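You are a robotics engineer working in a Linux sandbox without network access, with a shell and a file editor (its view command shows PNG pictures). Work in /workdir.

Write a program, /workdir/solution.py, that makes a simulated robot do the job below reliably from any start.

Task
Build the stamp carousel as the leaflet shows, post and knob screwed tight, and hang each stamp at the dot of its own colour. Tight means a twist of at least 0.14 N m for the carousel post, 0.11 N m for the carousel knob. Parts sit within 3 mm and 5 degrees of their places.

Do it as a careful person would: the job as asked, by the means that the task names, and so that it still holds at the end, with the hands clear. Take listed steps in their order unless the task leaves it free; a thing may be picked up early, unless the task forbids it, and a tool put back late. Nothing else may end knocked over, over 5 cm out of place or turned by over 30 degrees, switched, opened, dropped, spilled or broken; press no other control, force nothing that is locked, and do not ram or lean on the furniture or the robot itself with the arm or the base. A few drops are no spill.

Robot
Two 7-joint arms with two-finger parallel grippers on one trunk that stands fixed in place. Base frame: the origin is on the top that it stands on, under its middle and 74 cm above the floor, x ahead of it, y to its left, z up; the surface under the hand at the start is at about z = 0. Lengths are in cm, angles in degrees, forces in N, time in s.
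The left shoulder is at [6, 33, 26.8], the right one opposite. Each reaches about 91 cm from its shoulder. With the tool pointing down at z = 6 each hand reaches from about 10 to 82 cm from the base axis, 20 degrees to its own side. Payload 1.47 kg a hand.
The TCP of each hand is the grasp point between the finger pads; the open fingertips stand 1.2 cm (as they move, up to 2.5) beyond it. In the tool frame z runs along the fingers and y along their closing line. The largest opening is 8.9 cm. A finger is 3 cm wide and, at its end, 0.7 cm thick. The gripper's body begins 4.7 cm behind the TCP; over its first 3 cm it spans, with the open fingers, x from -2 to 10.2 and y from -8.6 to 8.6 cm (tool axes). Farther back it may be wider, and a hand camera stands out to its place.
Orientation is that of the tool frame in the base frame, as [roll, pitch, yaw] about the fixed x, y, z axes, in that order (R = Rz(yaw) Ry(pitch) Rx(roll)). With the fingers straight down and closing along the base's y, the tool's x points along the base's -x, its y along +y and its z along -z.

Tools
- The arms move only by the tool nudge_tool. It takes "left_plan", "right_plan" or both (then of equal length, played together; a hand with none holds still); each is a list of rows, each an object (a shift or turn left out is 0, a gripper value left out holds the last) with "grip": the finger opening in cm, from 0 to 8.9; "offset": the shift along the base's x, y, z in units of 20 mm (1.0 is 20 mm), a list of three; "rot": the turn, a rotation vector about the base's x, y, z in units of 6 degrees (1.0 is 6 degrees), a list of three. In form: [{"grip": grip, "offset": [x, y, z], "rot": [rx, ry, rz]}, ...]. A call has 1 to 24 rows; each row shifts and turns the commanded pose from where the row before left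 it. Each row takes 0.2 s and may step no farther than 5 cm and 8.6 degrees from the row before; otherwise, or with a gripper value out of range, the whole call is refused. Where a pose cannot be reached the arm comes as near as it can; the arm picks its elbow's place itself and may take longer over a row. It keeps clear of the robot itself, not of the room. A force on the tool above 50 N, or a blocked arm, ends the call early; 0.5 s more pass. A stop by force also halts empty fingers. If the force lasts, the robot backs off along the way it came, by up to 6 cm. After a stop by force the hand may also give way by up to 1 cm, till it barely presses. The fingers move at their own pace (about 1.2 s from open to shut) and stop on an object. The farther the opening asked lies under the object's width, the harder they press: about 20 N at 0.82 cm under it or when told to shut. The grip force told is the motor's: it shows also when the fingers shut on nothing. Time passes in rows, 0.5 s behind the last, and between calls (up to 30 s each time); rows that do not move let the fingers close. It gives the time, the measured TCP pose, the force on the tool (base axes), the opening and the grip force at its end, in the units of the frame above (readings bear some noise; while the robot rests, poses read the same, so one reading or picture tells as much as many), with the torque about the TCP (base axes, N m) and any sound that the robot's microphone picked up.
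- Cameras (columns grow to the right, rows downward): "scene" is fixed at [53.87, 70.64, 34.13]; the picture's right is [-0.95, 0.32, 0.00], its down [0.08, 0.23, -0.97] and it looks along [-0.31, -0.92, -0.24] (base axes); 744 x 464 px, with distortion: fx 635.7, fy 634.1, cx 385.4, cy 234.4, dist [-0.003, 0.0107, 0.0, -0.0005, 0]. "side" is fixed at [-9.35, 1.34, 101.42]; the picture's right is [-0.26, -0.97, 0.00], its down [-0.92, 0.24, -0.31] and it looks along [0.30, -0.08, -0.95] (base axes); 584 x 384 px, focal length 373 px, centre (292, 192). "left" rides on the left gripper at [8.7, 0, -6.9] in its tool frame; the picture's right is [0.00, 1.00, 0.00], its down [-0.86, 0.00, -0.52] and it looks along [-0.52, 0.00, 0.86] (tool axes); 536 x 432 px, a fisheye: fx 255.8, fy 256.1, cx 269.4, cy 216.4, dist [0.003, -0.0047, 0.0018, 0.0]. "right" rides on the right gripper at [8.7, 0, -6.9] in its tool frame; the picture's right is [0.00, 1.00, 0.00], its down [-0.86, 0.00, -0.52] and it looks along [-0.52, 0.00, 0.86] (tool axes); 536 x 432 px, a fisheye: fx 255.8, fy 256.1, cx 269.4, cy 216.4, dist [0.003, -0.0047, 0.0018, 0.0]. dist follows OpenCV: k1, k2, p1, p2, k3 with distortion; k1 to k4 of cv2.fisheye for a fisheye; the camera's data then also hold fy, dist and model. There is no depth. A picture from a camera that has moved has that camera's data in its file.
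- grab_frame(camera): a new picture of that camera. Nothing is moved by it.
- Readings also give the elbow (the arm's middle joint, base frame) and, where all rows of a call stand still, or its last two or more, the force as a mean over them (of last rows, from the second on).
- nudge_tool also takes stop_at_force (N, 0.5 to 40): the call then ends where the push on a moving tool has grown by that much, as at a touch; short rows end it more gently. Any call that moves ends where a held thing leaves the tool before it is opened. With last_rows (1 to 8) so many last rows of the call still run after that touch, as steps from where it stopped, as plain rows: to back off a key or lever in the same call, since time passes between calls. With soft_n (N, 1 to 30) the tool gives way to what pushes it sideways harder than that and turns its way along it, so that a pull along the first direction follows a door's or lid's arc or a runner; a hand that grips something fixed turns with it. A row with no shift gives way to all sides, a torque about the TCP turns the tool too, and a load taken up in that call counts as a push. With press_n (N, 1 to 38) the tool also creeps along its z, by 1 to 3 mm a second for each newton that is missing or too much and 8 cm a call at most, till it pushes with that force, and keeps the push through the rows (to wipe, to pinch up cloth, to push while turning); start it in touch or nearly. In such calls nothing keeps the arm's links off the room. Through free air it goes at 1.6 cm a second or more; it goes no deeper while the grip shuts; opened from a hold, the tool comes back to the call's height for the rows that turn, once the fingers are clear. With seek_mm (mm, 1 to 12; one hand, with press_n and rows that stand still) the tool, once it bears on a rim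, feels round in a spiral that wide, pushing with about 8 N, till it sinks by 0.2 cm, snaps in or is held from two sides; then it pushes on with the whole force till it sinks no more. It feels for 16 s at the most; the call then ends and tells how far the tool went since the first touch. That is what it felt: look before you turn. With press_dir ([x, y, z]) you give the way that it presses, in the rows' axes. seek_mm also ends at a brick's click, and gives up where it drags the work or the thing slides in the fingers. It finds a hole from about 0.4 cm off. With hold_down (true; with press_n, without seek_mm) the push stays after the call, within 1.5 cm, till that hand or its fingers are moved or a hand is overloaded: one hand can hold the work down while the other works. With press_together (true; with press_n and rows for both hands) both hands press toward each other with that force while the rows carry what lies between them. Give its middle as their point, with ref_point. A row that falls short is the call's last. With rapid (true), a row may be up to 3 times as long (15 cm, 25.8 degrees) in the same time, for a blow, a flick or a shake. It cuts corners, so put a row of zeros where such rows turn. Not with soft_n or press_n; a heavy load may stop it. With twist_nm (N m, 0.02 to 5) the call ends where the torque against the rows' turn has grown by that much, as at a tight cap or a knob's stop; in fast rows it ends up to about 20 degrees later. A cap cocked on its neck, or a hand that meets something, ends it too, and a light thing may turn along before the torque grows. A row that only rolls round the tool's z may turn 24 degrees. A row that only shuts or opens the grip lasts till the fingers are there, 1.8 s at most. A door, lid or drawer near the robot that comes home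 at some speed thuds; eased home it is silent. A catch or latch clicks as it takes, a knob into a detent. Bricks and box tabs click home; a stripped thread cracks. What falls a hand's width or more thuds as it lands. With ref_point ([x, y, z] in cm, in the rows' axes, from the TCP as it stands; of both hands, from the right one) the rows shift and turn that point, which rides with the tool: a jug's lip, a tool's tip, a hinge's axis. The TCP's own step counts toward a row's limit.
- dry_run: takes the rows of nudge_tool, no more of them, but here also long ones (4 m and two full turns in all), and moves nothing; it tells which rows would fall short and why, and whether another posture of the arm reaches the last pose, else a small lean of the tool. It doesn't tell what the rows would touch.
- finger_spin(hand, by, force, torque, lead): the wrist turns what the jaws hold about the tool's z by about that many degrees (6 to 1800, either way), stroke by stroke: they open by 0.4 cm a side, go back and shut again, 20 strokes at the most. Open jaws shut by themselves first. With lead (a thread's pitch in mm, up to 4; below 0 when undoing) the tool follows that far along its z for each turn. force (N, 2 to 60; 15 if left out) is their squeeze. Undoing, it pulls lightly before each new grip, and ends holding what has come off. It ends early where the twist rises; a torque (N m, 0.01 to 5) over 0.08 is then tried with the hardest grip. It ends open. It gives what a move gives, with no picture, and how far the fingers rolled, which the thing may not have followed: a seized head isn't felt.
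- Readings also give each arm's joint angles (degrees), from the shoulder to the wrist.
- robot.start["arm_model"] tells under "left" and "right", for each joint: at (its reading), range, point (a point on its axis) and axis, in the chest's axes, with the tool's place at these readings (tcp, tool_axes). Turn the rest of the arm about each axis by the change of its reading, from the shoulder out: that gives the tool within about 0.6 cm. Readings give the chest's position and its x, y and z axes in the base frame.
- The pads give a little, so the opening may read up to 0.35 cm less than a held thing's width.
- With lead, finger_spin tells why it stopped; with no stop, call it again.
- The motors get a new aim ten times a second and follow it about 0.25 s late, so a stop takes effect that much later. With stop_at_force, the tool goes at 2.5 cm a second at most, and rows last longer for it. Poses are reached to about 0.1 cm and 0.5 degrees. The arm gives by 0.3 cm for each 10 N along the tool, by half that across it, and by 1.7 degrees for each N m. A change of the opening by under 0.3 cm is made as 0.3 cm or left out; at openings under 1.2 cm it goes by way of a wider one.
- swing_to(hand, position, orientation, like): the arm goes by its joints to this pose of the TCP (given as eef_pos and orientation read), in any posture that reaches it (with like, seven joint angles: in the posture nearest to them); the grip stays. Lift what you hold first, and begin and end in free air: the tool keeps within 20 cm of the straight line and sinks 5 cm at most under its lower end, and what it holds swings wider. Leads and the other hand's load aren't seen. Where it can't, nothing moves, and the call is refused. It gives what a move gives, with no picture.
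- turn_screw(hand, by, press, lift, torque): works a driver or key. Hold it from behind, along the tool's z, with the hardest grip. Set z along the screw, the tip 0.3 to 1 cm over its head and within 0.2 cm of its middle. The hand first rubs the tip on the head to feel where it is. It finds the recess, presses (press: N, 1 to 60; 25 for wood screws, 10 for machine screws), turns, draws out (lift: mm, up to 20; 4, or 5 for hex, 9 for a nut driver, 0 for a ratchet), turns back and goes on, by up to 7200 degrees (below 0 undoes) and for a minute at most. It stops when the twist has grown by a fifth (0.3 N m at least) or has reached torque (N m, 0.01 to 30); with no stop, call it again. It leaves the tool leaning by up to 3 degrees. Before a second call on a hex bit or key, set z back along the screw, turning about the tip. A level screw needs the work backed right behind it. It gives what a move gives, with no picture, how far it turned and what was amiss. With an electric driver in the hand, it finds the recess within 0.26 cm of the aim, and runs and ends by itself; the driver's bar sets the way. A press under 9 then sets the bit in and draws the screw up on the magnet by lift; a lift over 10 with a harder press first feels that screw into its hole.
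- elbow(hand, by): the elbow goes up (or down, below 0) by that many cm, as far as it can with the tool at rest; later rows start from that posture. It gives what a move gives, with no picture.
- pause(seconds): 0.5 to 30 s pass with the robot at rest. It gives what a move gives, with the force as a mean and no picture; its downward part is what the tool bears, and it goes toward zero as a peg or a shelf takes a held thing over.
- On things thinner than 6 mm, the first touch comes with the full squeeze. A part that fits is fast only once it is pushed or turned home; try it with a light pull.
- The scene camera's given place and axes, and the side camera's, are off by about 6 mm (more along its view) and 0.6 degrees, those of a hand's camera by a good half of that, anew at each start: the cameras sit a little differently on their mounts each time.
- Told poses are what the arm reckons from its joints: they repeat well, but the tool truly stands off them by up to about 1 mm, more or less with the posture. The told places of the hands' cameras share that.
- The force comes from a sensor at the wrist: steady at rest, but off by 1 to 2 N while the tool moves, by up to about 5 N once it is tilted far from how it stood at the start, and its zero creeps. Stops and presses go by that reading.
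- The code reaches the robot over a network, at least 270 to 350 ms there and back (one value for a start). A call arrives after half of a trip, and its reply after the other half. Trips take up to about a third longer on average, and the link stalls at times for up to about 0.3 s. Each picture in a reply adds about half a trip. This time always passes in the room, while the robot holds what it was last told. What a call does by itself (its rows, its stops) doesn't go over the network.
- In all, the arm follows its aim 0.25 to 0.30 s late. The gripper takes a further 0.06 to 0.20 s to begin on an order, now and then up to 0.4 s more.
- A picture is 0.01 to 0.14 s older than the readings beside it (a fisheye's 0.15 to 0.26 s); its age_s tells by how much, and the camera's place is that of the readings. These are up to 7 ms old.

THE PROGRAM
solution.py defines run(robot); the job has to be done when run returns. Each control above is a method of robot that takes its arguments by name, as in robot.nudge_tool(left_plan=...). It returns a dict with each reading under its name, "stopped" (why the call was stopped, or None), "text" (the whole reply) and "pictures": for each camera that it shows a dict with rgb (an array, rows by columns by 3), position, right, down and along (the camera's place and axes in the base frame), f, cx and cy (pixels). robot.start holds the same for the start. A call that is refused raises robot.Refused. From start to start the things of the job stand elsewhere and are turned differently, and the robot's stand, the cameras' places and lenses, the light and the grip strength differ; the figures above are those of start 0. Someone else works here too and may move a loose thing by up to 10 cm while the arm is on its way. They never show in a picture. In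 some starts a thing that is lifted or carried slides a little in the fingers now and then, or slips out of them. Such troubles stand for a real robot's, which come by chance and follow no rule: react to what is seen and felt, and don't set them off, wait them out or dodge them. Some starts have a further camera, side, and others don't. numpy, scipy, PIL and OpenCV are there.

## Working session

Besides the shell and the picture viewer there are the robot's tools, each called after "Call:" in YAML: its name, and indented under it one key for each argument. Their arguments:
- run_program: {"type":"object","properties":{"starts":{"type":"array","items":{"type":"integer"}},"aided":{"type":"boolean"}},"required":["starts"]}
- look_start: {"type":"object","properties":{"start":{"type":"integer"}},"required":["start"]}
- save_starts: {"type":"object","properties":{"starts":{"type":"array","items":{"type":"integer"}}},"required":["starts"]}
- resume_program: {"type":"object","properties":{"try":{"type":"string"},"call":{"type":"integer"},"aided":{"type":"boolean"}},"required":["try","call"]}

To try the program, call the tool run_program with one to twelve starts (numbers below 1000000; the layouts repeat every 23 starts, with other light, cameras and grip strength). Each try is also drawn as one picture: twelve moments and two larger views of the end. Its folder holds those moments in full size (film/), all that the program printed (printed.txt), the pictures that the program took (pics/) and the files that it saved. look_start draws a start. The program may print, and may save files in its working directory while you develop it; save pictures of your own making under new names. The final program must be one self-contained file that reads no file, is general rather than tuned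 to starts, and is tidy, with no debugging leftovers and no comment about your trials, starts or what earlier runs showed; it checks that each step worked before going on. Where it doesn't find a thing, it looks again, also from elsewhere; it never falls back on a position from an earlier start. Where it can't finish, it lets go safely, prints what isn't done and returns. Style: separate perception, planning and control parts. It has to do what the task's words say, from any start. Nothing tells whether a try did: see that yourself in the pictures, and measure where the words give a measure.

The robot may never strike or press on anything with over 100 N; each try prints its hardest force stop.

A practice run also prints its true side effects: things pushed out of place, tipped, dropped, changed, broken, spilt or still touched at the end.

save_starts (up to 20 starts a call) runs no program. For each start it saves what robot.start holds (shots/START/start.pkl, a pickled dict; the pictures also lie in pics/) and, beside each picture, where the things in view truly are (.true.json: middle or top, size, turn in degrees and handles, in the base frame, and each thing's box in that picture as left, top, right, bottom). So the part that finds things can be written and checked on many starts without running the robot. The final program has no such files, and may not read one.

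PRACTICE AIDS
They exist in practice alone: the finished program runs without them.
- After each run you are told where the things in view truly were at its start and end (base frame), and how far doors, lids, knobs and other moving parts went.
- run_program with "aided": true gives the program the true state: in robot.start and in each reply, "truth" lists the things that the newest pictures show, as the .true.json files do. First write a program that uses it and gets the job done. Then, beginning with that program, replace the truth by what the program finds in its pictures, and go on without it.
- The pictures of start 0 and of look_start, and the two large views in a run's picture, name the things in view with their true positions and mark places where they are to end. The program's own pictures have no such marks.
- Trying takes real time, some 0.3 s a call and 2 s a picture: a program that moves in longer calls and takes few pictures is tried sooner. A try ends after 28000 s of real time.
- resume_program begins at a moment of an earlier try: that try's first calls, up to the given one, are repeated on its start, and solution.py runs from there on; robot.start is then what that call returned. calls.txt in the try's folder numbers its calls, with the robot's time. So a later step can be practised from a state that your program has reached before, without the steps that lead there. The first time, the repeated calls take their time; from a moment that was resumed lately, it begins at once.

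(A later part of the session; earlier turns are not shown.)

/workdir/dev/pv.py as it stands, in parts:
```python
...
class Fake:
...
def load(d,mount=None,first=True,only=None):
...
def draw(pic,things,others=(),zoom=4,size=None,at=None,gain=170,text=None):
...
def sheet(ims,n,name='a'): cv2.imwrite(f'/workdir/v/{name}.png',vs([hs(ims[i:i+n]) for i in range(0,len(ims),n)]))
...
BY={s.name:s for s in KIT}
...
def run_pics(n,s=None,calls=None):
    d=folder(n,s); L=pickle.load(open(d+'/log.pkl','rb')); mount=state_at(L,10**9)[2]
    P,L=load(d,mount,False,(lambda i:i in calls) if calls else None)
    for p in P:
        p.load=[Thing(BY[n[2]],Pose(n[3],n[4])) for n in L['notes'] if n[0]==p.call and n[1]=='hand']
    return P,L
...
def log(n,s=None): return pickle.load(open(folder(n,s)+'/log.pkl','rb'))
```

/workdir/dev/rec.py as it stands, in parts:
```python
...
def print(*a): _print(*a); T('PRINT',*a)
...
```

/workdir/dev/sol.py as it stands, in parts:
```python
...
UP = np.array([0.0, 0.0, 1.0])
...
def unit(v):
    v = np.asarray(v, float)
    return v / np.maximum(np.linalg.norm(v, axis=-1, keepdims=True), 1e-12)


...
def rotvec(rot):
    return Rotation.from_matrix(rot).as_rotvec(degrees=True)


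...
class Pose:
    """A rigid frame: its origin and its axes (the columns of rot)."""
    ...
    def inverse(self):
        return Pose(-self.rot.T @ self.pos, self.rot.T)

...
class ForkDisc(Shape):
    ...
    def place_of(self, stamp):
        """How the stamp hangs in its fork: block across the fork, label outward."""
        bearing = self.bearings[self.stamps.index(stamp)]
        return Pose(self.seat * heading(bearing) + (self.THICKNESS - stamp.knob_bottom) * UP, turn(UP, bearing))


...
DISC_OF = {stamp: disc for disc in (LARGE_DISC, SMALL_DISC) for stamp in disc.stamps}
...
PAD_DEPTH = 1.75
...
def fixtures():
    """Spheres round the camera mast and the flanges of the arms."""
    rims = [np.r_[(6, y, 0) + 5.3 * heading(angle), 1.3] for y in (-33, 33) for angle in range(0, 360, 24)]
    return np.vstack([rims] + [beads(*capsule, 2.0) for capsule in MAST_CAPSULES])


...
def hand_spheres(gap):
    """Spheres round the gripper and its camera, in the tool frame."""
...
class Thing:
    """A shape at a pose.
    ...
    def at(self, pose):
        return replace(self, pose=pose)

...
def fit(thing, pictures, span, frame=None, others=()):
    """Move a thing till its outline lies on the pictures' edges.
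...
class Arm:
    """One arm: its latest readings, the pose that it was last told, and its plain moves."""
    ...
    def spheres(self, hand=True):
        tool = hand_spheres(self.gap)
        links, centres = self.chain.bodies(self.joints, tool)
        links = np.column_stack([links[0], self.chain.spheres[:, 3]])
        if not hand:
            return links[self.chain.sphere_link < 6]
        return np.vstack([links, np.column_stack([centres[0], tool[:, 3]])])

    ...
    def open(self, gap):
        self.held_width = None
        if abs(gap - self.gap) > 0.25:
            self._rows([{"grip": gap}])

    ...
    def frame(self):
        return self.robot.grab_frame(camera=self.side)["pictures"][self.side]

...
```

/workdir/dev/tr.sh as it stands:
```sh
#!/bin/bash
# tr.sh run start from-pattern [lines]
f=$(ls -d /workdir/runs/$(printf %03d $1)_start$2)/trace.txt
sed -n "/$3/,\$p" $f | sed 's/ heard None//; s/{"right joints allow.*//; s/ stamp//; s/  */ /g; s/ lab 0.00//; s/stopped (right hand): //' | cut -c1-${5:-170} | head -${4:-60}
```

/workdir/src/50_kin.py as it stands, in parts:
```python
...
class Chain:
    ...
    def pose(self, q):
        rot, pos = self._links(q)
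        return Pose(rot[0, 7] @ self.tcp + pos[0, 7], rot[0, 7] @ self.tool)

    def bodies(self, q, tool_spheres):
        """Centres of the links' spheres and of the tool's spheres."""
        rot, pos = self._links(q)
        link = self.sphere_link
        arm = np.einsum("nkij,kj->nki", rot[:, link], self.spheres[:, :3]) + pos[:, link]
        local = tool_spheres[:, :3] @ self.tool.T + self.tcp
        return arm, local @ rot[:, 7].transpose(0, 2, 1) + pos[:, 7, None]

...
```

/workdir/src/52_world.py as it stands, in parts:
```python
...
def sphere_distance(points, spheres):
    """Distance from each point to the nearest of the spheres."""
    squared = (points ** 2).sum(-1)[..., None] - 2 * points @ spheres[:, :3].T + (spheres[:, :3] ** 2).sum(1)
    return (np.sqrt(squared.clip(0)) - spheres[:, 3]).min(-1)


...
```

```bash
cd /workdir && dev/tr.sh 22 2 "put the post" 45 | grep -v "inhand.*d \[ *-\?0.0\|~ nudge_tool stopped" | sed 's/the right tool went since the first touch/went/' | head -44; echo ...; dev/tr.sh 22 2 "put the spacer" 150 | grep -v "~ nudge_tool stopped" | sed 's/the right tool went since the first touch/went/; s/paint.*//'
```

```text
[45] ===== put the post on cpu 32 clock 113.6
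[51] refit post True d [-0.04 0. 0. ] yaw 0.0 tilt 0.0 sup 0.57 paint 0.99
[51] take post [45.54 -5.11 1.2 ] y-0.0 t0.0 side 180 lean 0
[58] inhand post d [ 0.73 0.05 -0.15] [ 0.39 -3.47 -0. ] sup 0.55
[58] refit foot True d [-0.01 0.01 -0. ] yaw 0.0 tilt 0.0 sup 0.95 paint 1.08
[60] lower 1.44 xy [ 0. -0.02] F [ 0.2 -0.2 0. ] M [ 0.04 -0.03 0.01]
[61] ~ nudge_tool seek [33.76, -4.65, 16.35] [1.1, 1.3, 4.0] {'went': [0.01, -0.23, -0.1]}
[62] lower 1.34 xy [ 0.2 -0.11] F [0.5 0.9 0.6] M [ 0.09 -0.04 0. ]
[63] ~ nudge_tool seek [33.69, -4.87, 16.26] [1.2, 0.9, 3.8] {'went': [0.0, -0.24, -0.09]}
[64] lower 1.25 xy [ 0.11 -0.34] F [0.6 0.7 0.6] M [ 0.11 0.01 -0.01]
[65] ~ nudge_tool seek [33.56, -5.17, 16.15] [0.7, 0.8, 4.1] {'went': [0.0, -0.25, -0.11]}
[65] PRINT Trying to put the post on: the post does not go down to its seat.
[70] refit foot True d [ 0.02 0.01 -0. ] yaw 0.0 tilt 0.0 sup 0.92 paint 1.08
[72] lower 1.52 xy [0.09 0.07] F [0.2 0.1 0. ] M [ 0.01 -0.04 0. ]
[73] ~ nudge_tool seek stopped in row 2 (right hand): it sank and bears again, or is held fro [33.26, -4.41, 15.49] [0.3, 2.6, 1.0] {'the right tool went since the first 
[74] lower 0.90 xy [-0.68 0.1 ] F [0.5 1. 1.1] M [-0.05 0.05 -0.01]
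[75] ~ nudge_tool seek stopped in row 2 (right hand): it sank and bears again, or is held fro [33.36, -4.47, 15.51] [-4.1, 1.8, -0.4] {'the right tool went since the firs
[76] lower 0.86 xy [-0.74 0.1 ] F [-2.5 2.3 -0.9] M [-0.03 0.03 -0.03]
[77] ~ nudge_tool seek stopped in row 2 (right hand): it sank and bears again, or is held fro [33.33, -4.18, 15.43] [-1.3, -2.1, 0.8] {'the right tool went since the firs
[77] PRINT Trying to put the post on: the post does not go down to its seat.
[82] inhand post d [-0.15 -0.01 0.06] [-0.05 -1.81 -0. ] sup 0.57
[82] refit foot True d [ 0.19 -0.11 -0. ] yaw 0.0 tilt 0.0 sup 0.92 paint 1.08
[86] lower 0.75 xy [-0.31 0. ] F [-2.9 0.5 -1.5] M [ 0.07 0.02 -0.03]
[86] release post off [-0.31 0. 0.75] F [-2.9 0.5 -1.5]
[87] ===== screw the post tight cpu 34 clock 253.0
[91] refit foot True d [-0.01 -0.02 -0. ] yaw 0.0 tilt 0.0 sup 0.96 paint 1.08
[95] ~ finger_spin [33.08, -4.52, 14.81] [0.2, 0.1, -0.1] {'fingers rolled': 900.0, 'strokes': 6}
[96] ~ finger_spin [33.01, -4.6, 14.58] [-0.1, -0.1, 0.1] {'fingers rolled': 775.0, 'strokes': 9}
[102] refit foot True d [-0.07 -0.01 -0. ] yaw 0.0 tilt 0.0 sup 0.69 paint 1.08
[107] wrench 0.102 0.102 F [0.3 0.2 0.1]
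[109] wrench 0.154 0.113 F [0.7 0.2 0.1]
[111] wrench 0.177 0.135 F [ 0.8 0.4 -0.1]
[113] wrench 0.216 0.156 F [0.9 0.5 0.3]
[115] wrench 0.208 0.176 F [0.4 0.9 0.5]
[117] wrench 0.204 0.226 F [0.6 0.9 0.5]
[118] ===== put the large disc on cpu 34 clock 423.0
[125] refit large disc True d [-0.04 -0.02 0. ] yaw -0.0 tilt 0.0 sup 0.57 paint 1.05
...
[331] ===== put the spacer on cpu 51 clock 856.6
[336] refit spacer True d [-0.04 -0.02 -0. ] yaw 0.0 tilt 0.0 sup 0.93 
[336] take spacer [ 14.26 -14.65 0. ] y0.0 t0.0 side 30 lean 0
[346] inhand spacer d [-0.04 0.04 -0.04] [-0.07 0.06 -0. ] sup 0.96
[346] refit large disc True d [-0.04 0.01 -0.15] yaw 0.0 tilt 0.5 sup 0.69 
[350] lower 0.93 xy [-0.01 -0.07] F [ 1.4 0.2 -0.7] M [ 0.03 -0.04 -0.01]
[351] ~ nudge_tool seek stopped in row 2 (right hand): it sank and bears again, or is held fro [32.94, -4.52, 15.77] [0.1, 3.7, -0.3] {'the right tool went since the firs
[352] lower 0.01 xy [0.01 0.04] F [0.3 3.3 1.2] M [ 0.03 -0.05 -0.01]
[352] release spacer off [0.01 0.04 0.01] F [0.3 3.3 1.2]
[353] ===== put the small disc on cpu 52 clock 920.5
[360] refit small disc True d [-0.03 -0.02 0. ] yaw 0.0 tilt 0.0 sup 0.66 
[360] take small disc [ 38.8 -21.97 0. ] y-91.6 t0.0 side 120 lean 0
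[369] inhand small disc d [-0.1 0.04 -0.08] [ 0.17 0.41 -7.93] sup 0.71
[369] refit large disc True d [-0.06 -0. 0.04] yaw 0.1 tilt 0.4 sup 0.70 
[375] lower 0.05 xy [0.01 0.03] F [-0.6 -0.2 0.9] M [ 0.04 -0.1 0. ]
[375] release small disc off [0.01 0.03 0.05] F [-0.6 -0.2 0.9]
[376] ===== put the knob on cpu 54 clock 963.0
[383] refit knob True d [ 0.09 -0.03 0. ] yaw 0.0 tilt 0.0 sup 0.87 
[383] take knob [18.09 7.22 0. ] y-0.0 t0.0 side 0 lean 0
[391] inhand knob d [ 0.08 0.01 -0.2 ] [ 0. -1.79 0.01] sup 0.73
[391] refit small disc True d [0. 0.06 0.04] yaw 0.1 tilt 0.4 sup 0.69 
[395] lower 1.14 xy [-0.02 0.03] F [-0.4 -0.5 1.1] M [ 0.05 -0.01 0. ]
[396] ~ nudge_tool seek [32.96, -4.42, 22.32] [-4.4, -1.8, 6.0] {'went': [0.06, -0.01, -0.02]}
[397] lower 0.82 xy [ 0.21 -0.03] F [-1.7 -0.6 0.8] M [ 0.08 -0.02 -0.01]
[397] release knob off [ 0.21 -0.03 0.82] F [-1.7 -0.6 0.8]
[398] ===== screw the knob tight cpu 55 clock 1017.3
[399] ~ finger_spin [32.83, -4.36, 22.03] [-0.5, 0.0, 0.3] {'fingers rolled': 900.0, 'strokes': 7}
[400] ~ finger_spin [32.82, -4.4, 21.67] [-0.3, -0.1, 0.3] {'fingers rolled': 900.0, 'strokes': 7}
[401] ~ finger_spin the twist at the wrist rose to the torque asked for [32.86, -4.41, 21.56] [-0.2, 0.1, 0.3] {'fingers rolled': 342.0, 'strokes': 5}
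[401] ===== hang the teal cpu 55 clock 1181.8
[406] refit teal True d [0. 0. 0.] yaw 1.2 tilt 0.0 sup 0.74 
[410] refit teal True d [-0.06 0.04 0. ] yaw -0.0 tilt 0.0 sup 0.55 
[410] take teal [27.13 9.67 0. ] y149.5 t0.0 side 0 lean 0
[419] inhand teal d [ 0.17 0. -0.18] [ 0.16 -1.13 -0.96] sup 0.59
[419] refit small disc True d [ 0.14 0.01 -0.04] yaw -12.8 tilt 2.1 sup 0.63 
[423] release teal off [0.02 0.06 0.1 ] F [ 0. -0.6 0.6]
[427] refit small disc True d [-0.08 0.05 0.01] yaw 14.8 tilt 0.5 sup 0.69 
[427] mounted teal True rel [-0.12 0.02 -0.01] [-0.22 -0.79 -3.06] sup 0.54 
[427] ===== hang the grey cpu 57 clock 1231.3
[432] refit grey True d [-0.07 0.01 0. ] yaw -0.3 tilt 0.0 sup 0.77 
[435] refit grey True d [-0.02 0.04 0. ] yaw 0.2 tilt 0.0 sup 0.77 
[435] take grey [ 5.16 16.1 0. ] y111.4 t0.0 side -165 lean -20
[442] inhand grey d [ 0.01 0.01 -0.03] [-0.19 -0.91 -0.57] sup 0.65
[442] refit small disc True d [-0.04 -0.03 0.02] yaw 0.0 tilt 0.2 sup 0.68 
[446] release grey off [0.1 0.04 0.01] F [ 0.5 -1.1 1.3]
[450] refit small disc True d [ 0.04 -0.03 0.03] yaw -1.9 tilt 0.2 sup 0.75 
[450] mounted grey True rel [ 0.12 -0.09 0.05] [ 0.47 -0.49 0.64] sup 0.68 
[450] ===== hang the brown cpu 58 clock 1271.2
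[454] refit brown True d [-0.05 0.04 0. ] yaw -0.1 tilt 0.0 sup 0.80 
[457] refit brown True d [-0.02 -0. 0. ] yaw -0.2 tilt 0.0 sup 0.71 
[457] take brown [ 33.92 -33.54 0. ] y-167.8 t0.0 side 180 lean 0
[465] inhand brown d [ 0.07 0. -0.14] [ 0.06 -1.2 -0.78] sup 0.69
[465] refit small disc True d [ 0.09 0.01 -0.03] yaw -0.1 tilt 0.2 sup 0.62 
[468] release brown off [ 0.03 0.1 -0.01] F [-0.2 -0.5 1. ]
[472] refit small disc True d [-0.01 -0.02 0. ] yaw 0.1 tilt 0.2 sup 0.73 
[472] mounted brown True rel [ 0.3 0.06 -0.07] [ 0.21 -0.6 -1.99] sup 0.80 
[475] refit small disc True d [ 0.01 0.04 -0.01] yaw -0.0 tilt 0.1 sup 0.76 
[475] mounted brown True rel [ 0.3 0.06 -0.06] [ 0.09 -0.52 -1.73] sup 0.76 
[475] take brown [37.82 -5.08 12.22] y-10.6 t0.4 side 180 lean 0
[481] inhand brown d [-0.13 0.03 0.06] [ 0.04 -3.28 8.35] sup 0.15
[481] refit small disc True d [-0.01 -0.01 0.06] yaw 0.4 tilt 0.6 sup 0.65 
[484] release brown off [ 0.05 -0.04 0. ] F [ 1.3 -1.3 0.7]
[488] refit small disc True d [-0.05 -0.01 -0.05] yaw -1.4 tilt 0.1 sup 0.72 
[488] mounted brown True rel [ 0.05 0.14 -0.12] [ 1.74 -0.45 -5.19] sup 0.71 
[491] refit small disc True d [ 0.01 0.01 -0.02] yaw 0.1 tilt 0.6 sup 0.73 
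[491] mounted brown True rel [-0. 0.05 -0.05] [0.62 0.22 7.4 ] sup 0.77 
[494] refit small disc True d [0.01 0.01 0.02] yaw -0.0 tilt 0.2 sup 0.71 
[494] mounted brown True rel [ 0.05 0.07 -0.11] [-0.38 -0.07 9.68] sup 0.76 
[494] take brown [37.49 -5.14 12.18] y-0.1 t0.5 side 180 lean 0
[500] inhand brown d [ 0.19 -0.02 -0.06] [ 0.07 0.71 -3.98] sup 0.25
[500] refit small disc True d [-0. 0.02 0.02] yaw 0.1 tilt 0.3 sup 0.63 
[503] release brown off [-0. 0.02 0.04] F [ 0.2 -0.2 0.2]
[507] refit small disc True d [ 0. -0.04 -0.04] yaw 1.2 tilt 0.5 sup 0.73 
[507] mounted brown True rel [ 0.2 0.04 -0.11] [-0.11 -0.64 -1.51] sup 0.80 
[510] refit small disc True d [-0.02 0.02 -0.01] yaw 0.1 tilt 0.4 sup 0.74 
[510] mounted brown True rel [ 0.13 0.03 -0.05] [-0.12 -0.37 -4.24] sup 0.77 
[510] take brown [37.57 -5.03 12.2 ] y-12.6 t0.1 side 180 lean 0
[516] inhand brown d [ 1.02 0.03 -0.85] [-0.02 7.81 5.75] sup 0.19
[516] refit small disc True d [ 0.02 -0.01 0.06] yaw 0.1 tilt 0.3 sup 0.67 
[519] release brown off [0.05 0.04 0.51] F [ 0.5 -0.3 1.2]
[520] ===== hang the pink cpu 62 clock 1376.2
[526] refit pink True d [-0.02 -0.05 0. ] yaw 0.8 tilt 0.0 sup 0.64 
[526] take pink [ 18.7 -25.47 0. ] y-158.4 t0.0 side -165 lean 0
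[532] REFUSED swing_to it found no way there; nothing moved
[534] REFUSED swing_to it found no way there; nothing moved
[540] inhand pink d [ 0.1 -0. -0.08] [ 0.15 -1.15 0.01] sup 0.73
[540] refit small disc True d [-0.08 -0.08 -0.02] yaw 0.4 tilt 0.4 sup 0.72 
[544] release pink off [0.08 0.07 0.04] F [ 0.5 -0.4 1.2]
[548] refit small disc True d [ 0.03 0.02 -0.03] yaw -0.3 tilt 0.1 sup 0.75 
[548] mounted pink True rel [ 0.02 -0.09 0.18] [-0.25 0.05 0.06] sup 0.62 
[548] ===== take the hand away cpu 63 clock 1425.9
[551] PRINT The carousel is built and alls hang.
[551] PRINT cpu 63 s, calls 551
```

```bash
cd /workdir && cat > dev/t_hang.py <<'E'
from pv import *
rows=[]
for d in sorted(glob.glob('/workdir/runs/*')):
    if int(os.path.basename(d)[:3])<int(sys.argv[1]) or not os.path.exists(d+'/log.pkl'): continue
    L=pickle.load(open(d+'/log.pkl','rb')); N=L['notes']
    def tool(i):
        c=next(c for _,_,c in L['calls'][i-1::-1] if 'right_eef_pos' in c); return Pose(np.array(c['right_eef_pos']),Rotation.from_euler('xyz',c['right_orientation'],degrees=True).as_matrix())
    for k,n in enumerate(N):
        if n[1]!='hand' or 'stamp' not in n[2] or k<1 or k+3>=len(N): continue
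        pre=N[k-1]
        if pre[1]!='refit' or pre[2]!=n[2] or N[k+3][1]!='mounted': continue
        sh=BY[n[2]]; shut=next(i for i in range(pre[0],n[0]) if L['calls'][i-1][1].get('right_plan')==[{'grip':0.0}])
        nom=tool(shut).inverse()@Pose(pre[3],pre[4]); est=tool(n[0]).inverse()@Pose(n[3],n[4]); neck=sh.knob_bottom*UP
        disc=Pose(N[k+2][3],N[k+2][4]); got=Pose(N[k+3][3],N[k+3][4]); rel=(disc@DISC_OF[sh].place_of(sh)).inverse()(got(sh.height/2*UP))
        rel_i=next(i for i in range(n[0],N[k+3][0]) if L['calls'][i-1][1].get('right_plan',[{}])[0].get('grip'))
        T=tool(rel_i-1); sg=T.rot[:,0]@got.rot[:,0]; d0=Pose(N[k+1][3],N[k+1][4])
        inhand=T.inverse()(got(neck))
        rows.append((os.path.basename(d),n[0],sh.name[:6],round(sg,1),*(est(neck)-nom(neck)),*(inhand-nom(neck)),rel[0],(disc.pos-d0.pos)@T.rot[:,0]))
print('run call stamp sign | est-nom | after-nom | radial | disc shift along tool x')
for r in rows[-int(sys.argv[2]):]: print('%s %d %s %.1f |'%r[:4],' '.join('%5.2f'%v for v in r[4:]))
A=np.array([r[3:] for r in rows]); print(len(A),'mean',A.mean(0),'sd',A.std(0)); print('sd of after-est',(A[:,4:7]-A[:,1:4]).std(0),(A[:,4:7]-A[:,1:4]).mean(0)); print(np.corrcoef(A[:,1],A[:,4])[0,1], np.corrcoef(A[:,0]*A[:,7],A[:,8])[0,1])
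E
cd dev; python3 t_hang.py 20 22
```

```text
run call stamp sign | est-nom | after-nom | radial | disc shift along tool x
022_start1 119 blue s -1.0 |  0.08  0.02 -0.14  0.01  0.01 -0.19 -0.02  0.01
022_start1 154 purple 1.0 |  0.27  0.05 -0.23  0.03 -0.03 -0.27 -0.04 -0.00
022_start1 174 white  0.8 |  0.12  0.06 -0.26  0.05  0.03 -0.35  0.08 -0.02
022_start1 196 black  -1.0 |  0.10  0.07 -0.18  0.01  0.10 -0.11  0.11  0.03
022_start1 215 orange -1.0 |  0.06 -0.01 -0.15  0.00  0.01 -0.24  0.04  0.03
022_start1 236 red st 1.0 |  0.20 -0.01 -0.25  0.18 -0.03 -0.25  0.01 -0.02
022_start1 255 green  1.0 |  0.16  0.02 -0.13  0.03 -0.06  0.02 -0.11  0.00
022_start1 275 yellow 1.0 |  0.18  0.02 -0.22  0.21 -0.01  0.31  0.09 -0.02
022_start2 172 blue s 1.0 |  0.10  0.03 -0.16  0.01  0.08 -0.15 -0.07 -0.02
022_start2 201 purple 1.0 |  0.21 -0.00 -0.08  0.12  0.11 -0.09  0.02 -0.06
022_start2 219 white  0.9 |  0.12 -0.02 -0.17  0.17 -0.00 -0.14  0.07  0.02
022_start2 237 black  1.0 |  0.11  0.02 -0.15 -0.02  0.09 -0.10 -0.13 -0.03
022_start2 258 orange -1.0 |  0.18  0.05 -0.17  0.06  0.13 -0.26  0.17  0.01
022_start2 280 red st -1.0 |  0.10  0.06 -0.14  0.02  0.09 -0.18  0.07  0.01
022_start2 306 green  1.0 |  0.22  0.09 -0.12 -0.03  0.14 -0.12 -0.11 -0.03
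022_start2 324 yellow -1.0 |  0.06  0.04 -0.09 -0.07  0.07 -0.14 -0.01  0.01
022_start2 419 teal s 1.0 |  0.15  0.01 -0.23 -0.05  0.04 -0.07 -0.12 -0.04
022_start2 442 grey s -0.9 |  0.06  0.03 -0.11  0.01  0.01 -0.14  0.12  0.02
022_start2 465 brown  -1.0 |  0.04  0.05 -0.13 -0.21  0.04 -0.08  0.30  0.00
022_start2 540 pink s -1.0 |  0.11  0.00 -0.13  0.05  0.01 -0.25  0.02  0.03
022_start3 145 blue s 1.0 |  0.23  0.05 -0.18  0.08  0.05 -0.28 -0.08 -0.06
022_start3 169 purple 1.0 |  0.24 -0.01 -0.26  0.09 -0.07 -0.28 -0.06 -0.09
49 mean [ 0.26  0.13  0.02 -0.16  0.06  0.04 -0.13  0.02 -0.  ] sd [0.93 0.08 0.03 0.06 0.08 0.05 0.15 0.11 0.04]
sd of after-est [0.11 0.04 0.17] [-0.08  0.02  0.03]
0.17855330362500033 0.18481710674716118
```

```bash
cd /workdir/dev && python3 t_sw.py 22 | sed -n '/^refused/,$p' | awk '{k=$1" "$3$4$5$6$7$8$9$10$11$12$13$14$15$16$17; if(!(k in s)){s[k]=1; print}}' | cut -c4-100 | head -40; ./tr.sh 22 4 "put the large" 16 | sed 's/paint.*//'; ./tr.sh 22 2 "put the large" 16 | grep -v "~ nudge_tool stopped" | sed 's/the right tool went since the first touch/went/; s/paint.*//'; ./tr.sh 22 1 "put the knob" 22 | grep -v "~ nudge_tool stopped"| sed 's/the right tool went since the first touch/went/; s/paint.*//'
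```

```text
used
_start1 128 [-15 -41  58 145 -51   0 -43] [ -16  -37   59  140 -144  -65  -25]
_start1 130 [-14 -37  58 142 -99 -31 -33] [ -16  -37   59  140 -144  -65  -25]
_start1 132 [ -14  -36   58  141 -123  -47  -28] [ -16  -37   59  140 -144  -65  -25]
_start1 134 [ -15  -37   59  140 -134  -56  -26] [ -16  -37   59  140 -144  -65  -25]
_start1 143 [ -22  -46   57  138 -140  -75  -18] [ -8 -19  52 129 -74 -11  -3]
_start1 145 [ -14  -31   54  133 -108  -42  -10] [ -8 -19  52 129 -74 -11  -3]
_start1 148 [ -9 -19  52 129 -72 -12  -5] [  6  10  47 120  -9  53  13]
_start1 149 [ -9 -19  52 129 -72 -12  -5] [ -1  -4  49 124 -40  20   3]
_start2 190 [  14  -42   35  123 -157  -92   83] [ 11 -16  40 122 -82 -19  31]
_start2 192 [  12  -29   38  123 -119  -56   57] [ 11 -16  40 122 -82 -19  31]
_start2 195 [ 11 -16  40 123 -80 -20  29] [  8   8  45 121  -7  52 -20]
_start2 196 [ 11 -16  40 123 -80 -20  29] [ 10  -3  42 122 -44  16   4]
_start2 299 [-37 -27  82 138 -87 -63 -59] [-23  -8  69 128 -49  -6 -27]
_start2 301 [-28 -15  74 133 -67 -33 -45] [-23  -8  69 128 -49  -6 -27]
_start2 532 [ -14  -41   22  142 -165  -76  143] [ -5 -37  30 129 -72   6  86]
_start2 534 [  -9  -38   26  135 -119  -35  115] [ -5 -37  30 129 -72   6  86]
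_start3 162 [ 44 -37 -33 157 156 -57 -77] [ 37 -26 -18 151  77  -3 -47]
_start3 164 [ 40 -31 -25 154 116 -30 -62] [ 37 -26 -18 151  77  -3 -47]
_start3 190 [-59 -36 -45 158 115 -47 -77] [ -55  -36  -24  164  161  -50 -113]
_start3 192 [-55 -37 -36 162 136 -50 -93] [ -55  -36  -24  164  161  -50 -113]
_start3 194 [ -52  -38  -31  164  147  -51 -100] [ -55  -36  -24  164  161  -50 -113]
_start3 196 [ -50  -39  -29  165  152  -52 -103] [ -55  -36  -24  164  161  -50 -113]
_start3 198 [ -55  -44  -15  136  169  -87 -116] [ -62  -34  -20  164  164  -49 -119]
_start3 200 [ -53  -41  -20  150  165  -69 -113] [ -62  -34  -20  164  164  -49 -119]
_start3 202 [ -53  -39  -23  158  162  -60 -112] [ -62  -34  -20  164  164  -49 -119]
_start3 204 [ -52  -38  -23  161  161  -55 -111] [ -62  -34  -20  164  164  -49 -119]
_start3 205 [ -52  -38  -23  161  161  -55 -111] [ -53  -37  -25  165  160  -51 -111]
_start3 206 [ -52  -38  -23  161  161  -55 -111] [ -53  -38  -24  163  160  -53 -111]
_start3 207 [ -52  -38  -23  161  161  -55 -111] [ -52  -38  -24  162  161  -54 -111]
_start3 208 [ -52  -38  -23  161  161  -55 -111] [ -52  -38  -24  162  161  -55 -111]
_start3 217 [ -52  -38  -23  161  161  -55 -111] [ -56  -36  -23  164  161  -50 -114]
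_start3 218 [ -52  -38  -23  161  161  -55 -111] [ -54  -37  -23  163  161  -53 -112]
_start3 219 [ -52  -38  -23  161  161  -55 -111] [ -53  -38  -23  162  161  -54 -112]
_start4 41 [134 -47 -72 148 127 -62 115] [113 -33 -50 152  56  -9  12]
_start4 43 [120 -36 -59 149  95 -31  62] [113 -33 -50 152  56  -9  12]
_start4 165 [ -45  -33   47  128 -155  -77  -23] [ -49  -28   60  142 -149  -56  -25]
_start4 167 [ -46  -30   54  134 -153  -66  -22] [ -49  -28   60  142 -149  -56  -25]
_start4 168 [ -46  -30   54  134 -153  -66  -22] [ -47  -29   57  138 -151  -61  -23]
_start4 170 [ -46  -29   55  136 -153  -63  -22] [ -47  -29   57  138 -151  -61  -23]
[95] ===== put the large disc on cpu 33 clock 306.2
[102] refit large disc True d [-0.07 0.11 0. ] yaw 0.1 tilt 0.0 sup 0.45 
[102] take large disc [38.61 -0.14 0. ] y179.3 t0.0 side 135 lean 40
[106] ~ nudge_tool stopped in row 5 (right hand): the held thing left the tool; the comma [38.24, 0.22, 8.23] [-0.9, -0.7, -2.0] {}
[106] PRINT Trying to put the large disc on: the part slipped out of the fingers.
[133] stock: missing [] lying [] changed [('red', '[24.44 4.71 0. ] y159.4 t0.0'), ('large disc', '[38.63 -0.3 -0. ] y179.2 t0.0')] leaflet 54.4
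[137] refit large disc True d [0.02 0.03 0. ] yaw 0.0 tilt 0.0 sup 0.42 
[137] take large disc [38.65 -0.28 -0. ] y179.2 t0.0 side -45 lean 40
[146] inhand large disc d [-0.34 0.04 0.17] [-1.47 -0.09 1.93] sup 0.55
[146] refit foot True d [ 0. -0.08 -0. ] yaw 0.0 tilt 0.0 sup 0.96 
[149] ~ nudge_tool stopped in row 22 (right hand): the force on the tool changed by as mu [36.86, -21.67, 21.4] [2.7, 0.4, -0.6] {}
[149] lower 10.08 xy [0.02 0.07] F [ 2.7 0.4 -0.6] M [-0.03 0.07 0.1 ]
[150] ~ nudge_tool seek [36.88, -21.72, 16.34] [2.5, 3.2, 1.7] {}
[151] ~ nudge_tool stopped in row 4 (right hand): the force on the tool changed by as muc [36.9, -21.7, 15.38] [2.5, 0.7, -0.3] {}
[151] lower 4.06 xy [0.06 0.04] F [ 2.5 0.7 -0.3] M [-0.03 0.06 0.06]
[152] ~ nudge_tool seek stopped in row 2 (right hand): it sank and bears again, or is held fro [36.89, -21.59, 11.42] [1.1, -0.8, 1.7] {'the right tool went since the fir
[118] ===== put the large disc on cpu 34 clock 423.0
[125] refit large disc True d [-0.04 -0.02 0. ] yaw -0.0 tilt 0.0 sup 0.57 
[125] take large disc [40.36 12.69 0. ] y-93.2 t0.0 side 60 lean 40
[133] inhand large disc d [-0.14 0.13 -0.11] [-4.9 0. 5.57] sup 0.66
[133] refit foot True d [ 0.04 -0.03 0. ] yaw 0.0 tilt 0.0 sup 0.97 
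[137] lower 0.54 xy [-0.01 -0.02] F [0.1 0.4 0.1] M [-0.05 0.04 -0.08]
[138] ~ nudge_tool seek stopped in row 2 (right hand): it sank and bears again, or is held fro [32.73, -4.44, 11.44] [0.6, 1.3, 0.0] {'the right tool went since the first
[139] lower 0.47 xy [-0.02 -0.01] F [0.3 0.9 0.4] M [-0.1 0.04 -0.08]
[140] ~ nudge_tool seek stopped in row 2 (right hand): it sank and bears again, or is held fro [32.75, -4.46, 11.42] [1.2, 2.0, -1.0] {'the right tool went since the firs
[141] lower 0.44 xy [ 0.01 -0.03] F [0.4 1.4 0.6] M [-0.1 0.06 -0.1 ]
[142] ~ nudge_tool seek [32.68, -4.32, 11.35] [2.6, -0.1, -0.1] {'went': [-0.06, 0.14, -0.07]}
[142] PRINT Trying to put the large disc on: the large disc does not go down to its seat.
[147] inhand large disc d [-0.23 -0.01 0.21] [-0.21 -0.72 0.11] sup 0.66
[318] ===== put the knob on cpu 50 clock 725.7
[325] refit knob True d [ 0.02 -0.02 0. ] yaw 0.0 tilt 0.0 sup 0.93 
[325] take knob [20.08 11.24 0. ] y-0.0 t0.0 side 15 lean 0
[334] inhand knob d [ 0.16 0.04 -0.26] [-0.01 -1.29 -0. ] sup 0.69
[334] refit small disc True d [-0.03 -0.1 0.05] yaw 1.4 tilt 0.6 sup 0.67 
[338] lower 0.96 xy [0.13 0.01] F [3.6 0.8 0. ] M [-0.08 0. -0.01]
[339] ~ nudge_tool seek [31.07, -3.56, 22.37] [-4.4, -1.5, 5.7] {'went': [0.06, 0.01, 0.0]}
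[340] lower 0.94 xy [0.2 0.01] F [-2.5 -0.2 1.3] M [-0.07 0.06 -0.02]
[341] ~ nudge_tool seek [31.04, -3.58, 22.36] [-0.6, -0.6, 6.6] {'went': [-0.11, -0.01, -0.02]}
[342] lower 0.93 xy [ 0.2 -0. ] F [-0.5 -0.2 1. ] M [-0.05 -0.03 -0.01]
[343] ~ nudge_tool seek [31.08, -3.68, 22.36] [-3.1, 4.7, 3.9] {'went': [0.05, -0.1, 0.01]}
[343] PRINT Trying to put the knob on: the knob does not go down to its seat.
[348] inhand knob d [ 0.01 0.02 -0.04] [ 0.01 -1.09 0. ] sup 0.71
[348] refit small disc True d [ 0.07 -0.21 0.01] yaw -2.0 tilt 0.5 sup 0.67 
[351] lower 0.97 xy [ 0.1 -0.01] F [ 3.3 0.7 -0.1] M [-0.09 -0.07 -0.04]
[352] ~ nudge_tool seek [31.13, -3.62, 22.39] [-4.0, -3.3, 7.2] {'went': [0.13, 0.14, 0.03]}
[353] lower 0.98 xy [0.19 0.04] F [-2.2 -2.1 1.8] M [ 0.02 -0.04 0.01]
```

```bash
cd /workdir && cat > dev/t.py <<'E'
from pv import *
ims=[]
for n,s,c in((22,2,58),(22,2,82),(21,2,58)):
  P,L=run_pics(n,s,[c]); p=P[0]; t=p.load[0]; p.load=[]
  ims.append(draw(p,[t],zoom=3,size=(160,240),at=t.pose(7*UP),text=(n,s,c),gain=200))
  ims.append(draw(p,[],zoom=3,size=(110,240),at=t.pose(7*UP),gain=200))
sheet(ims[:4],4)
E
cd dev && python3 t.py
```

```text
(no output)
```

View /workdir/v/a.png

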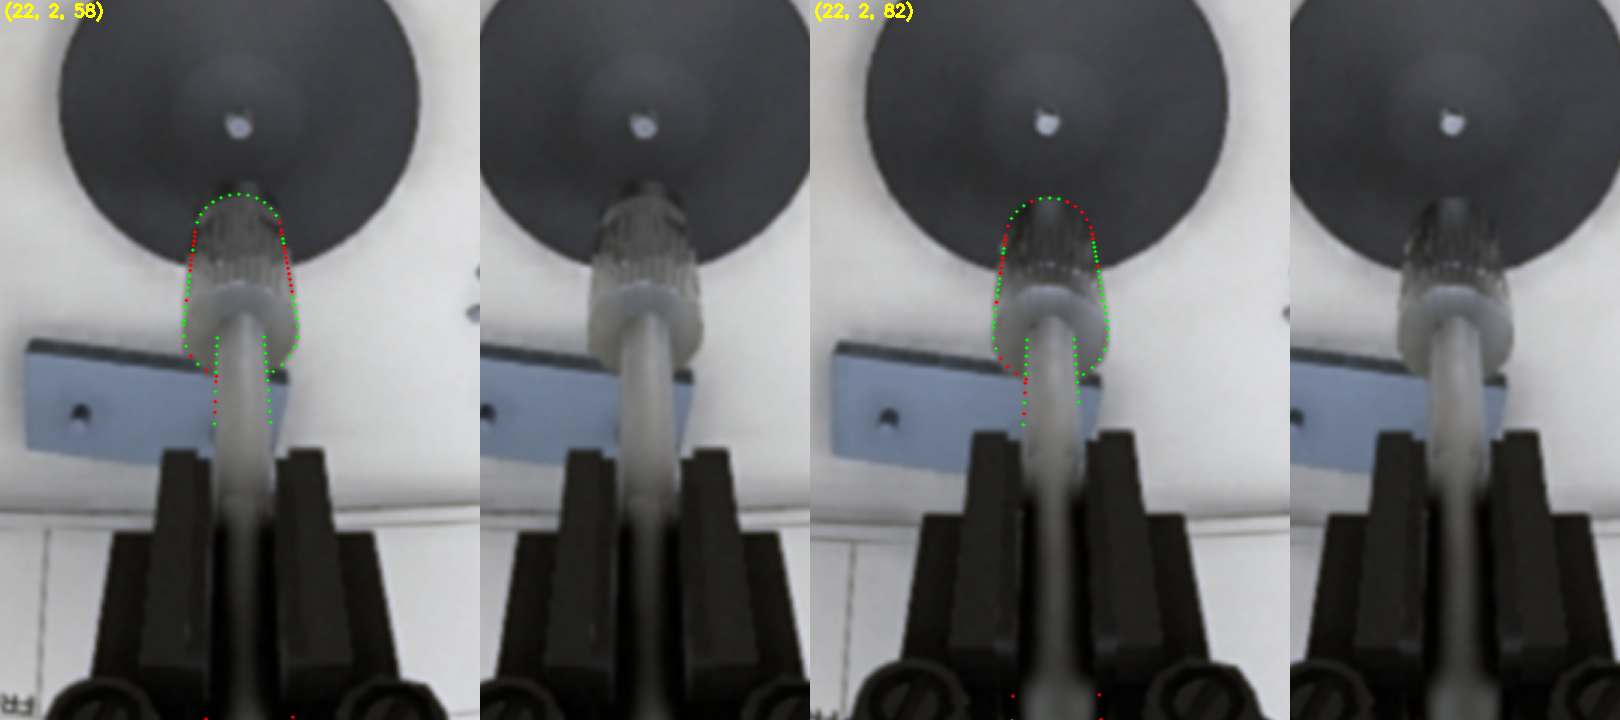

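```bash
cd /workdir && cat > dev/t_ref.py <<'E'
from pv import *
np.set_printoptions(precision=1,suppress=True,linewidth=200)
acc=[];ref=[]
for d in sorted(glob.glob('/workdir/runs/*')):
    if int(os.path.basename(d)[:3])<19 or not os.path.exists(d+'/log.pkl'): continue
    L=pickle.load(open(d+'/log.pkl','rb')); arm=Arm(Fake(L['start']),'right'); left=Arm(Fake(L['start']),'left'); ch=arm.chain; mine=[];ok=[]
    for i,(n,kw,c) in enumerate(L['calls'],1):
        if n=='swing_to' and kw['hand']=='right':
            q=np.array(kw['like']); tool=hand_spheres(arm.gap); a,t=ch.bodies(q,tool); a,t=a[0],t[0]; link=ch.sphere_link; r=ch.spheres[:,3]
            A=np.column_stack([a,r]); T=np.column_stack([t,tool[:,3]])
            dist=lambda X,Y:(sphere_distance(X[:,:3],Y)-X[:,3]).min()
            f=[dist(T,A[link==k]) for k in (0,1,2,3,4)]+[dist(A[link>=5],A[link<=k]) for k in (0,2)]+[dist(T,fixtures()),dist(A[link>=2],fixtures())]
            (mine if 'refused' in c else ok).append((os.path.basename(d)[1:],i,q,np.array(f),np.array(kw['position']),arm.joints))
        if 'right_joint angles' in c: arm.reading=c
    acc+=ok; ref+=[m for m in mine if not any(np.abs(m[2]-o[2]).max()<.01 for o in ok)]
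print('tool-link0 1 2 3 4 | wrist-0 wrist-2 | tool-fix arm-fix')
seen=[]
for m in ref:
    if not any(np.abs(m[2]-s).max()<4 for s in seen): seen.append(m[2]); print(m[0],m[1],m[2].astype(int),m[3],m[4])
F=np.array([a[3] for a in acc]); print('accepted low',np.percentile(F,[0,.5,2],0))
fl=[a for a in acc if abs(a[2][4])>120]; print(len(fl),'flipped accepted')
for m in sorted(fl,key=lambda m:-m[2][3])[:40:3]: print(m[0],m[1],m[2].astype(int),m[3],m[4])
E
cd dev; python3 t_ref.py
```

```text
tool-link0 1 2 3 4 | wrist-0 wrist-2 | tool-fix arm-fix
22_start1 128 [ -16  -37   59  140 -144  -65  -25] [12.5 11.3  1.9 18.8  9.9 22.4  9.3 10.5 12.9] [ 15.2 -10.7  18.5]
22_start3 190 [ -55  -36  -24  164  161  -50 -113] [ 4.1  1.   6.6 20.7 12.4  9.7  2.1  9.9 17. ] [  4.8 -45.1  12.5]
22_start3 198 [ -62  -34  -20  164  164  -49 -119] [ 4.1  1.3  6.1 21.  12.6  9.7  2.4  9.9 16.9] [  4.8 -45.1  12.5]
22_start3 208 [ -52  -38  -24  162  161  -55 -111] [ 4.9  1.6  7.1 19.9 11.6 11.6  3.4 11.9 16.6] [  4.9 -45.8  14.5]
22_start4 165 [ -49  -28   60  142 -149  -56  -25] [10.4  9.6  1.4 21.6 11.5 20.5  8.6 20.2 15.3] [ 26.8 -21.5  15.8]
22_start4 168 [ -47  -29   57  138 -151  -61  -23] [12.3 10.9  1.5 19.9 10.6 22.6  9.9 22.4 15.1] [ 27.3 -21.4  18.7]
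22_start4 172 [ -66  -51   64  146 -131  -71  -49] [10.4  9.6  1.8 18.5  8.6 20.5  7.8 20.2  7.3] [ 26.8 -21.5  15.8]
22_start4 179 [ -61  -42   63  144 -137  -64  -41] [10.4  9.6  1.5 19.8  9.9 20.5  8.1 20.2  9.7] [ 26.8 -21.5  15.8]
22_start4 196 [ -63  -48   61  141 -135  -72  -45] [12.3 11.1  1.7 17.8  8.4 22.6  9.2 22.5  8.2] [ 27.2 -20.5  18.4]
accepted low [[ 4.7  1.7  1.7 12.1  3.8 10.4  2.7  2.2  3.5]
 [ 5.8  3.1  2.  15.7  6.4 11.9  3.7  4.8  5.3]
 [ 8.4  5.9  3.4 18.2  9.1 15.6  5.3  7.8  6.5]]
62 flipped accepted
22_start3 195 [ -54  -37  -27  164  154  -51 -107] [ 4.9  1.7  8.4 21.  12.4 10.4  2.7 10.8 16.9] [  2.5 -46.5  12.6]
22_start3 203 [ -57  -37  -21  161  163  -54 -116] [ 5.   2.   6.9 20.  11.7 11.9  3.9 12.3 16.8] [  5.  -45.9  14.8]
21_start3 158 [  43  -32  -35  160  155  -50 -109] [ 6.6  3.3 10.5 21.6 12.5 11.8  4.5 11.5 20.7] [ 21.1 -35.4  12.5]
21_start3 293 [ 39 -36 -51 156 144 -53 153] [ 6.8  5.4 14.1 21.9 12.  14.   6.7 13.1 20.7] [ 21.2 -42.9  12.5]
20_start2 173 [  13  -35   54  154 -144  -53   80] [ 9.3  9.1  2.8 21.9 11.9 14.8  3.7  3.7  8.8] [  6.4 -13.9  12.5]
21_start2 273 [  -9  -31   56  152 -146  -50  110] [10.5 10.   3.6 22.9 12.4 15.4  4.6 10.5 16.1] [ 14.3 -14.6  12.1]
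22_start2 333 [ -27  -59   54  151 -134  -78  146] [12.6 12.3  2.5 16.8  7.2 19.2  5.7 12.3  8.1] [ 14.3 -14.6  18.1]
22_start4 34 [135 -53 -71 149 124 -67 119] [13.3 10.7 16.1 20.9  9.2 18.6 12.2 17.2 20.7] [ 25.4 -18.7  11.8]
21_start3 342 [ -74  -50   61  147 -134  -69  135] [14.  13.2  4.3 19.9  8.9 19.6  7.  19.3 10.1] [ 27.4 -26.4  16. ]
22_start3 221 [ -77  -46  -19  146  126  -60 -124] [21.6 13.2 17.9 23.4 10.6 25.1 14.4 35.4  8.9] [-16.6 -52.9  31.1]
22_start4 182 [ -58  -41   61  144 -136  -64  -40] [11.2 10.4  2.  20.1 10.  21.1  8.6 21.5  9.9] [ 27.4 -20.5  16.7]
22_start4 180 [ -57  -43   60  143 -134  -65  -42] [12.  11.2  2.6 20.   9.7 21.8  9.  22.9  9.4] [ 27.9 -19.4  17.5]
22_start2 531 [ -12  -40   21  142 -165  -76  144] [11.1  9.6  3.9 16.5  7.6 23.2 10.8 24.5 18.1] [ 18.8 -25.5  26.9]
21_start1 123 [ -19  -41   60  140 -141  -67  -14] [13.9 12.8  3.5 18.2  9.5 22.4  9.1 10.3 11.5] [ 15.2 -10.7  18.5]
```

```bash
cd /workdir && cat > dev/t_inhand.py <<'E'
from pv import *
from collections import defaultdict
R=defaultdict(list)
for d in sorted(glob.glob('/workdir/runs/*')):
    n=int(os.path.basename(d)[:3]); s=int(d.split('start')[1])
    if n<int(sys.argv[1]): continue
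    L=log(n,s); N=L['notes']; todo={}
    def tool(i):
        c=next(c for _,_,c in L['calls'][i-1::-1] if 'right_eef_pos' in c); return Pose(np.array(c['right_eef_pos']),Rotation.from_euler('xyz',c['right_orientation'],degrees=True).as_matrix())
    for k,m in enumerate(N):
        if m[1]=='hand' and N[k-1][1]=='refit' and N[k-1][2]==m[2]:
            pre=N[k-1]; shut=next(i for i in range(pre[0],m[0]) if L['calls'][i-1][1].get('right_plan')==[{'grip':0.0}])
            todo[m[0]]=Thing(BY[m[2]],tool(shut).inverse()@Pose(pre[3],pre[4]))
    for p in run_pics(n,s,list(todo))[0]:
        p.load=[]; load_=todo[p.call]; thing,closing=load_.at(p.tool@load_.pose),p.tool.rot[:,1]; sh=thing.shape
        axis=unit(thing.pose.axis-(thing.pose.axis@closing)*closing); frame=Pose(p.tool((0,0,PAD_DEPTH)),np.column_stack([np.cross(closing,axis),closing,axis]))
        sw=np.degrees(.25/max(sh.handle.height,sh.radius)); row=[]
        for span in ((0,.06,.4,.5,min(sw,3),12 if sh.period else 0),(.9,.06,1.2,.5,9,12 if sh.period else 0)):
            f=fit(thing,[p],span,frame); D=frame.inverse()@f.pose@thing.pose.inverse()@frame
            row+=[D.pos[0],D.pos[2],rotvec(D.rot)[1],f.support]
        R['stamp' if sh in DISC_OF else sh.name].append(row+[n,s,p.call])
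for k,v in R.items():
    A=np.array(v); print(k,len(A),'mean',A[:,:8].mean(0),'sd',A[:,:8].std(0))
    for r in (A if k!='stamp' else A[np.argsort(A[:,3]-A[:,7])[:4]]): print('   ',r[:4],r[4:8],r[8:].astype(int))
E
cd dev; python3 t_inhand.py 20; python3 -c "
import json,glob
print(json.load(open(glob.glob('/workdir/shots/2/pics/*right.true.json')[0])))" | cut -c1-500
```

```text
knob 7 mean [-0.    0.12 -0.16  0.52 -0.19  0.27 -2.76  0.73] sd [0.   0.02 0.49 0.07 0.04 0.03 0.56 0.09]
    [-0.    0.11  0.03  0.51] [-0.2   0.26 -2.35  0.79] [20  2 42]
    [-0.    0.11  0.37  0.61] [-0.19  0.25 -2.36  0.81] [ 21   1 387]
    [-0.    0.16 -1.08  0.45] [-0.12  0.23 -4.08  0.53] [21  2 42]
    [-0.    0.1   0.17  0.41] [-0.25  0.34 -2.47  0.66] [ 22   1 334]
    [-0.    0.14  0.1   0.56] [-0.21  0.28 -2.59  0.78] [22  2 42]
    [-0.    0.11 -0.73  0.5 ] [-0.19  0.27 -2.7   0.74] [ 22   2 391]
    [-0.    0.14  0.03  0.61] [-0.2   0.28 -2.77  0.77] [22  4 48]
post 8 mean [-0.    0.13  0.2   0.54 -0.24  0.17 -1.14  0.56] sd [0.   0.06 0.09 0.06 0.29 0.11 1.56 0.04]
    [0.   0.07 0.19 0.57] [-0.11  0.11 -0.26  0.58] [20  2 89]
    [0.   0.05 0.14 0.5 ] [-0.17  0.13 -0.5   0.51] [21  1 61]
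    [-0.    0.1   0.03  0.57] [-0.14  0.16 -0.59  0.58] [21  2 58]
    [0.   0.23 0.23 0.56] [ 0.06  0.05 -0.02  0.54] [21  3 75]
    [-0.    0.19  0.3   0.64] [0.04 0.01 0.09 0.63] [22  1 60]
    [-0.    0.1   0.14  0.44] [-0.83  0.28 -3.65  0.57] [22  2 58]
    [0.   0.17 0.22 0.55] [-0.6   0.38 -3.97  0.53] [22  3 76]
    [-0.    0.11  0.31  0.53] [-0.14  0.2  -0.24  0.52] [22  4 64]
large disc 8 mean [ 0.    0.08 -1.99  0.53  0.1   0.02  0.05  0.61] sd [0.   0.14 1.05 0.1  0.05 0.14 0.45 0.06]
    [ 0.    0.07 -0.31  0.65] [0.02 0.06 0.15 0.66] [ 20   2 124]
    [ 0.01  0.11 -1.14  0.58] [0.06 0.09 0.02 0.6 ] [21  1 93]
    [-0.    0.04 -2.68  0.55] [0.12 0.01 0.26 0.66] [21  2 93]
    [ 0.    0.08 -1.16  0.59] [0.07 0.05 0.31 0.64] [ 21   3 127]
    [ 0.    0.11 -2.    0.55] [0.11 0.08 0.23 0.61] [22  1 95]
    [ 0.01  0.31 -2.08  0.32] [ 0.14  0.12 -1.12  0.48] [ 22   2 133]
    [-0.    0.15 -2.68  0.55] [0.12 0.07 0.18 0.64] [ 22   3 124]
    [-0.   -0.23 -3.88  0.44] [ 0.18 -0.34  0.35  0.55] [ 22   4 146]
stamp 58 mean [-0.    0.04  0.11  0.63 -0.23  0.19 -1.47  0.67] sd [0.   0.04 0.48 0.05 0.1  0.07 0.7  0.05]
    [-0.   -0.08  0.37  0.54] [-0.32  0.15 -1.96  0.71] [ 22   2 201]
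    [-0.   -0.05  0.36  0.57] [-0.33  0.18 -1.96  0.69] [ 20   2 185]
    [-0.    0.05  0.17  0.52] [-0.33  0.27 -2.29  0.61] [ 21   1 143]
    [-0.    0.03  0.06  0.64] [-0.27  0.21 -1.89  0.73] [ 22   2 258]
spacer 7 mean [ 0.    0.01 -0.07  0.94  0.1  -0.06  0.75  0.95] sd [0.   0.02 0.13 0.04 0.05 0.05 0.42 0.03]
    [ 0.    0.02 -0.11  0.84] [ 0.21 -0.16  1.66  0.88] [ 21   1 345]
    [-0.    0.01  0.05  0.97] [ 0.03 -0.01  0.31  0.97] [ 21   2 287]
    [0.   0.02 0.02 0.96] [ 0.08 -0.04  0.71  0.97] [21  3 60]
    [ 0.   -0.02 -0.11  0.91] [ 0.11 -0.11  0.82  0.92] [ 21   3 387]
    [0.   0.01 0.12 0.94] [ 0.08 -0.05  0.8   0.95] [ 22   1 293]
    [-0.    0.04 -0.27  0.97] [ 0.07 -0.01  0.29  0.97] [ 22   2 346]
    [-0.    0.03 -0.16  0.97] [ 0.1  -0.04  0.68  0.98] [22  3 60]
small disc 5 mean [-0.    0.1   0.15  0.72  0.03  0.07  0.19  0.74] sd [0.   0.03 0.13 0.02 0.04 0.03 0.11 0.03]
    [0.   0.13 0.23 0.69] [0.04 0.08 0.28 0.7 ] [ 21   1 366]
    [ 0.    0.1  -0.01  0.75] [0.06 0.04 0.06 0.77] [ 21   2 338]
    [-0.01  0.1  -0.01  0.73] [0.04 0.05 0.1  0.75] [ 21   3 407]
    [0.   0.05 0.32 0.74] [-0.06  0.12  0.35  0.76] [ 22   1 312]
    [-0.    0.11  0.22  0.69] [0.06 0.05 0.16 0.71] [ 22   2 369]
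{'time_s': 0.0, 'things': [{'name': 'carousel foot', 'centre': [32.8, -4.4, 1.4], 'size': [12.0, 12.0, 2.8], 'yaw': -90.0, 'tilt': 0, 'foot_top_z': [0.0, 2.8], 'box': [351, 103, 434, 193]}, {'name': 'spacer tube', 'centre': [14.2, -14.6, 3.1], 'size': [2.1, 2.1, 6.2], 'yaw': 59.0, 'tilt': 0, 'foot_top_z': [0.0, 6.2], 'box': [318, -18, 360, 19]}, {'name': 'large fork disc', 'centre': [40.4, 12.7, 1.1], 'size': [16.2, 16.2, 2.2], 'yaw': -93.0, 'tilt': 0, 'foot_top_z': [0.0, 2.2], 'box': [426, 150,
```

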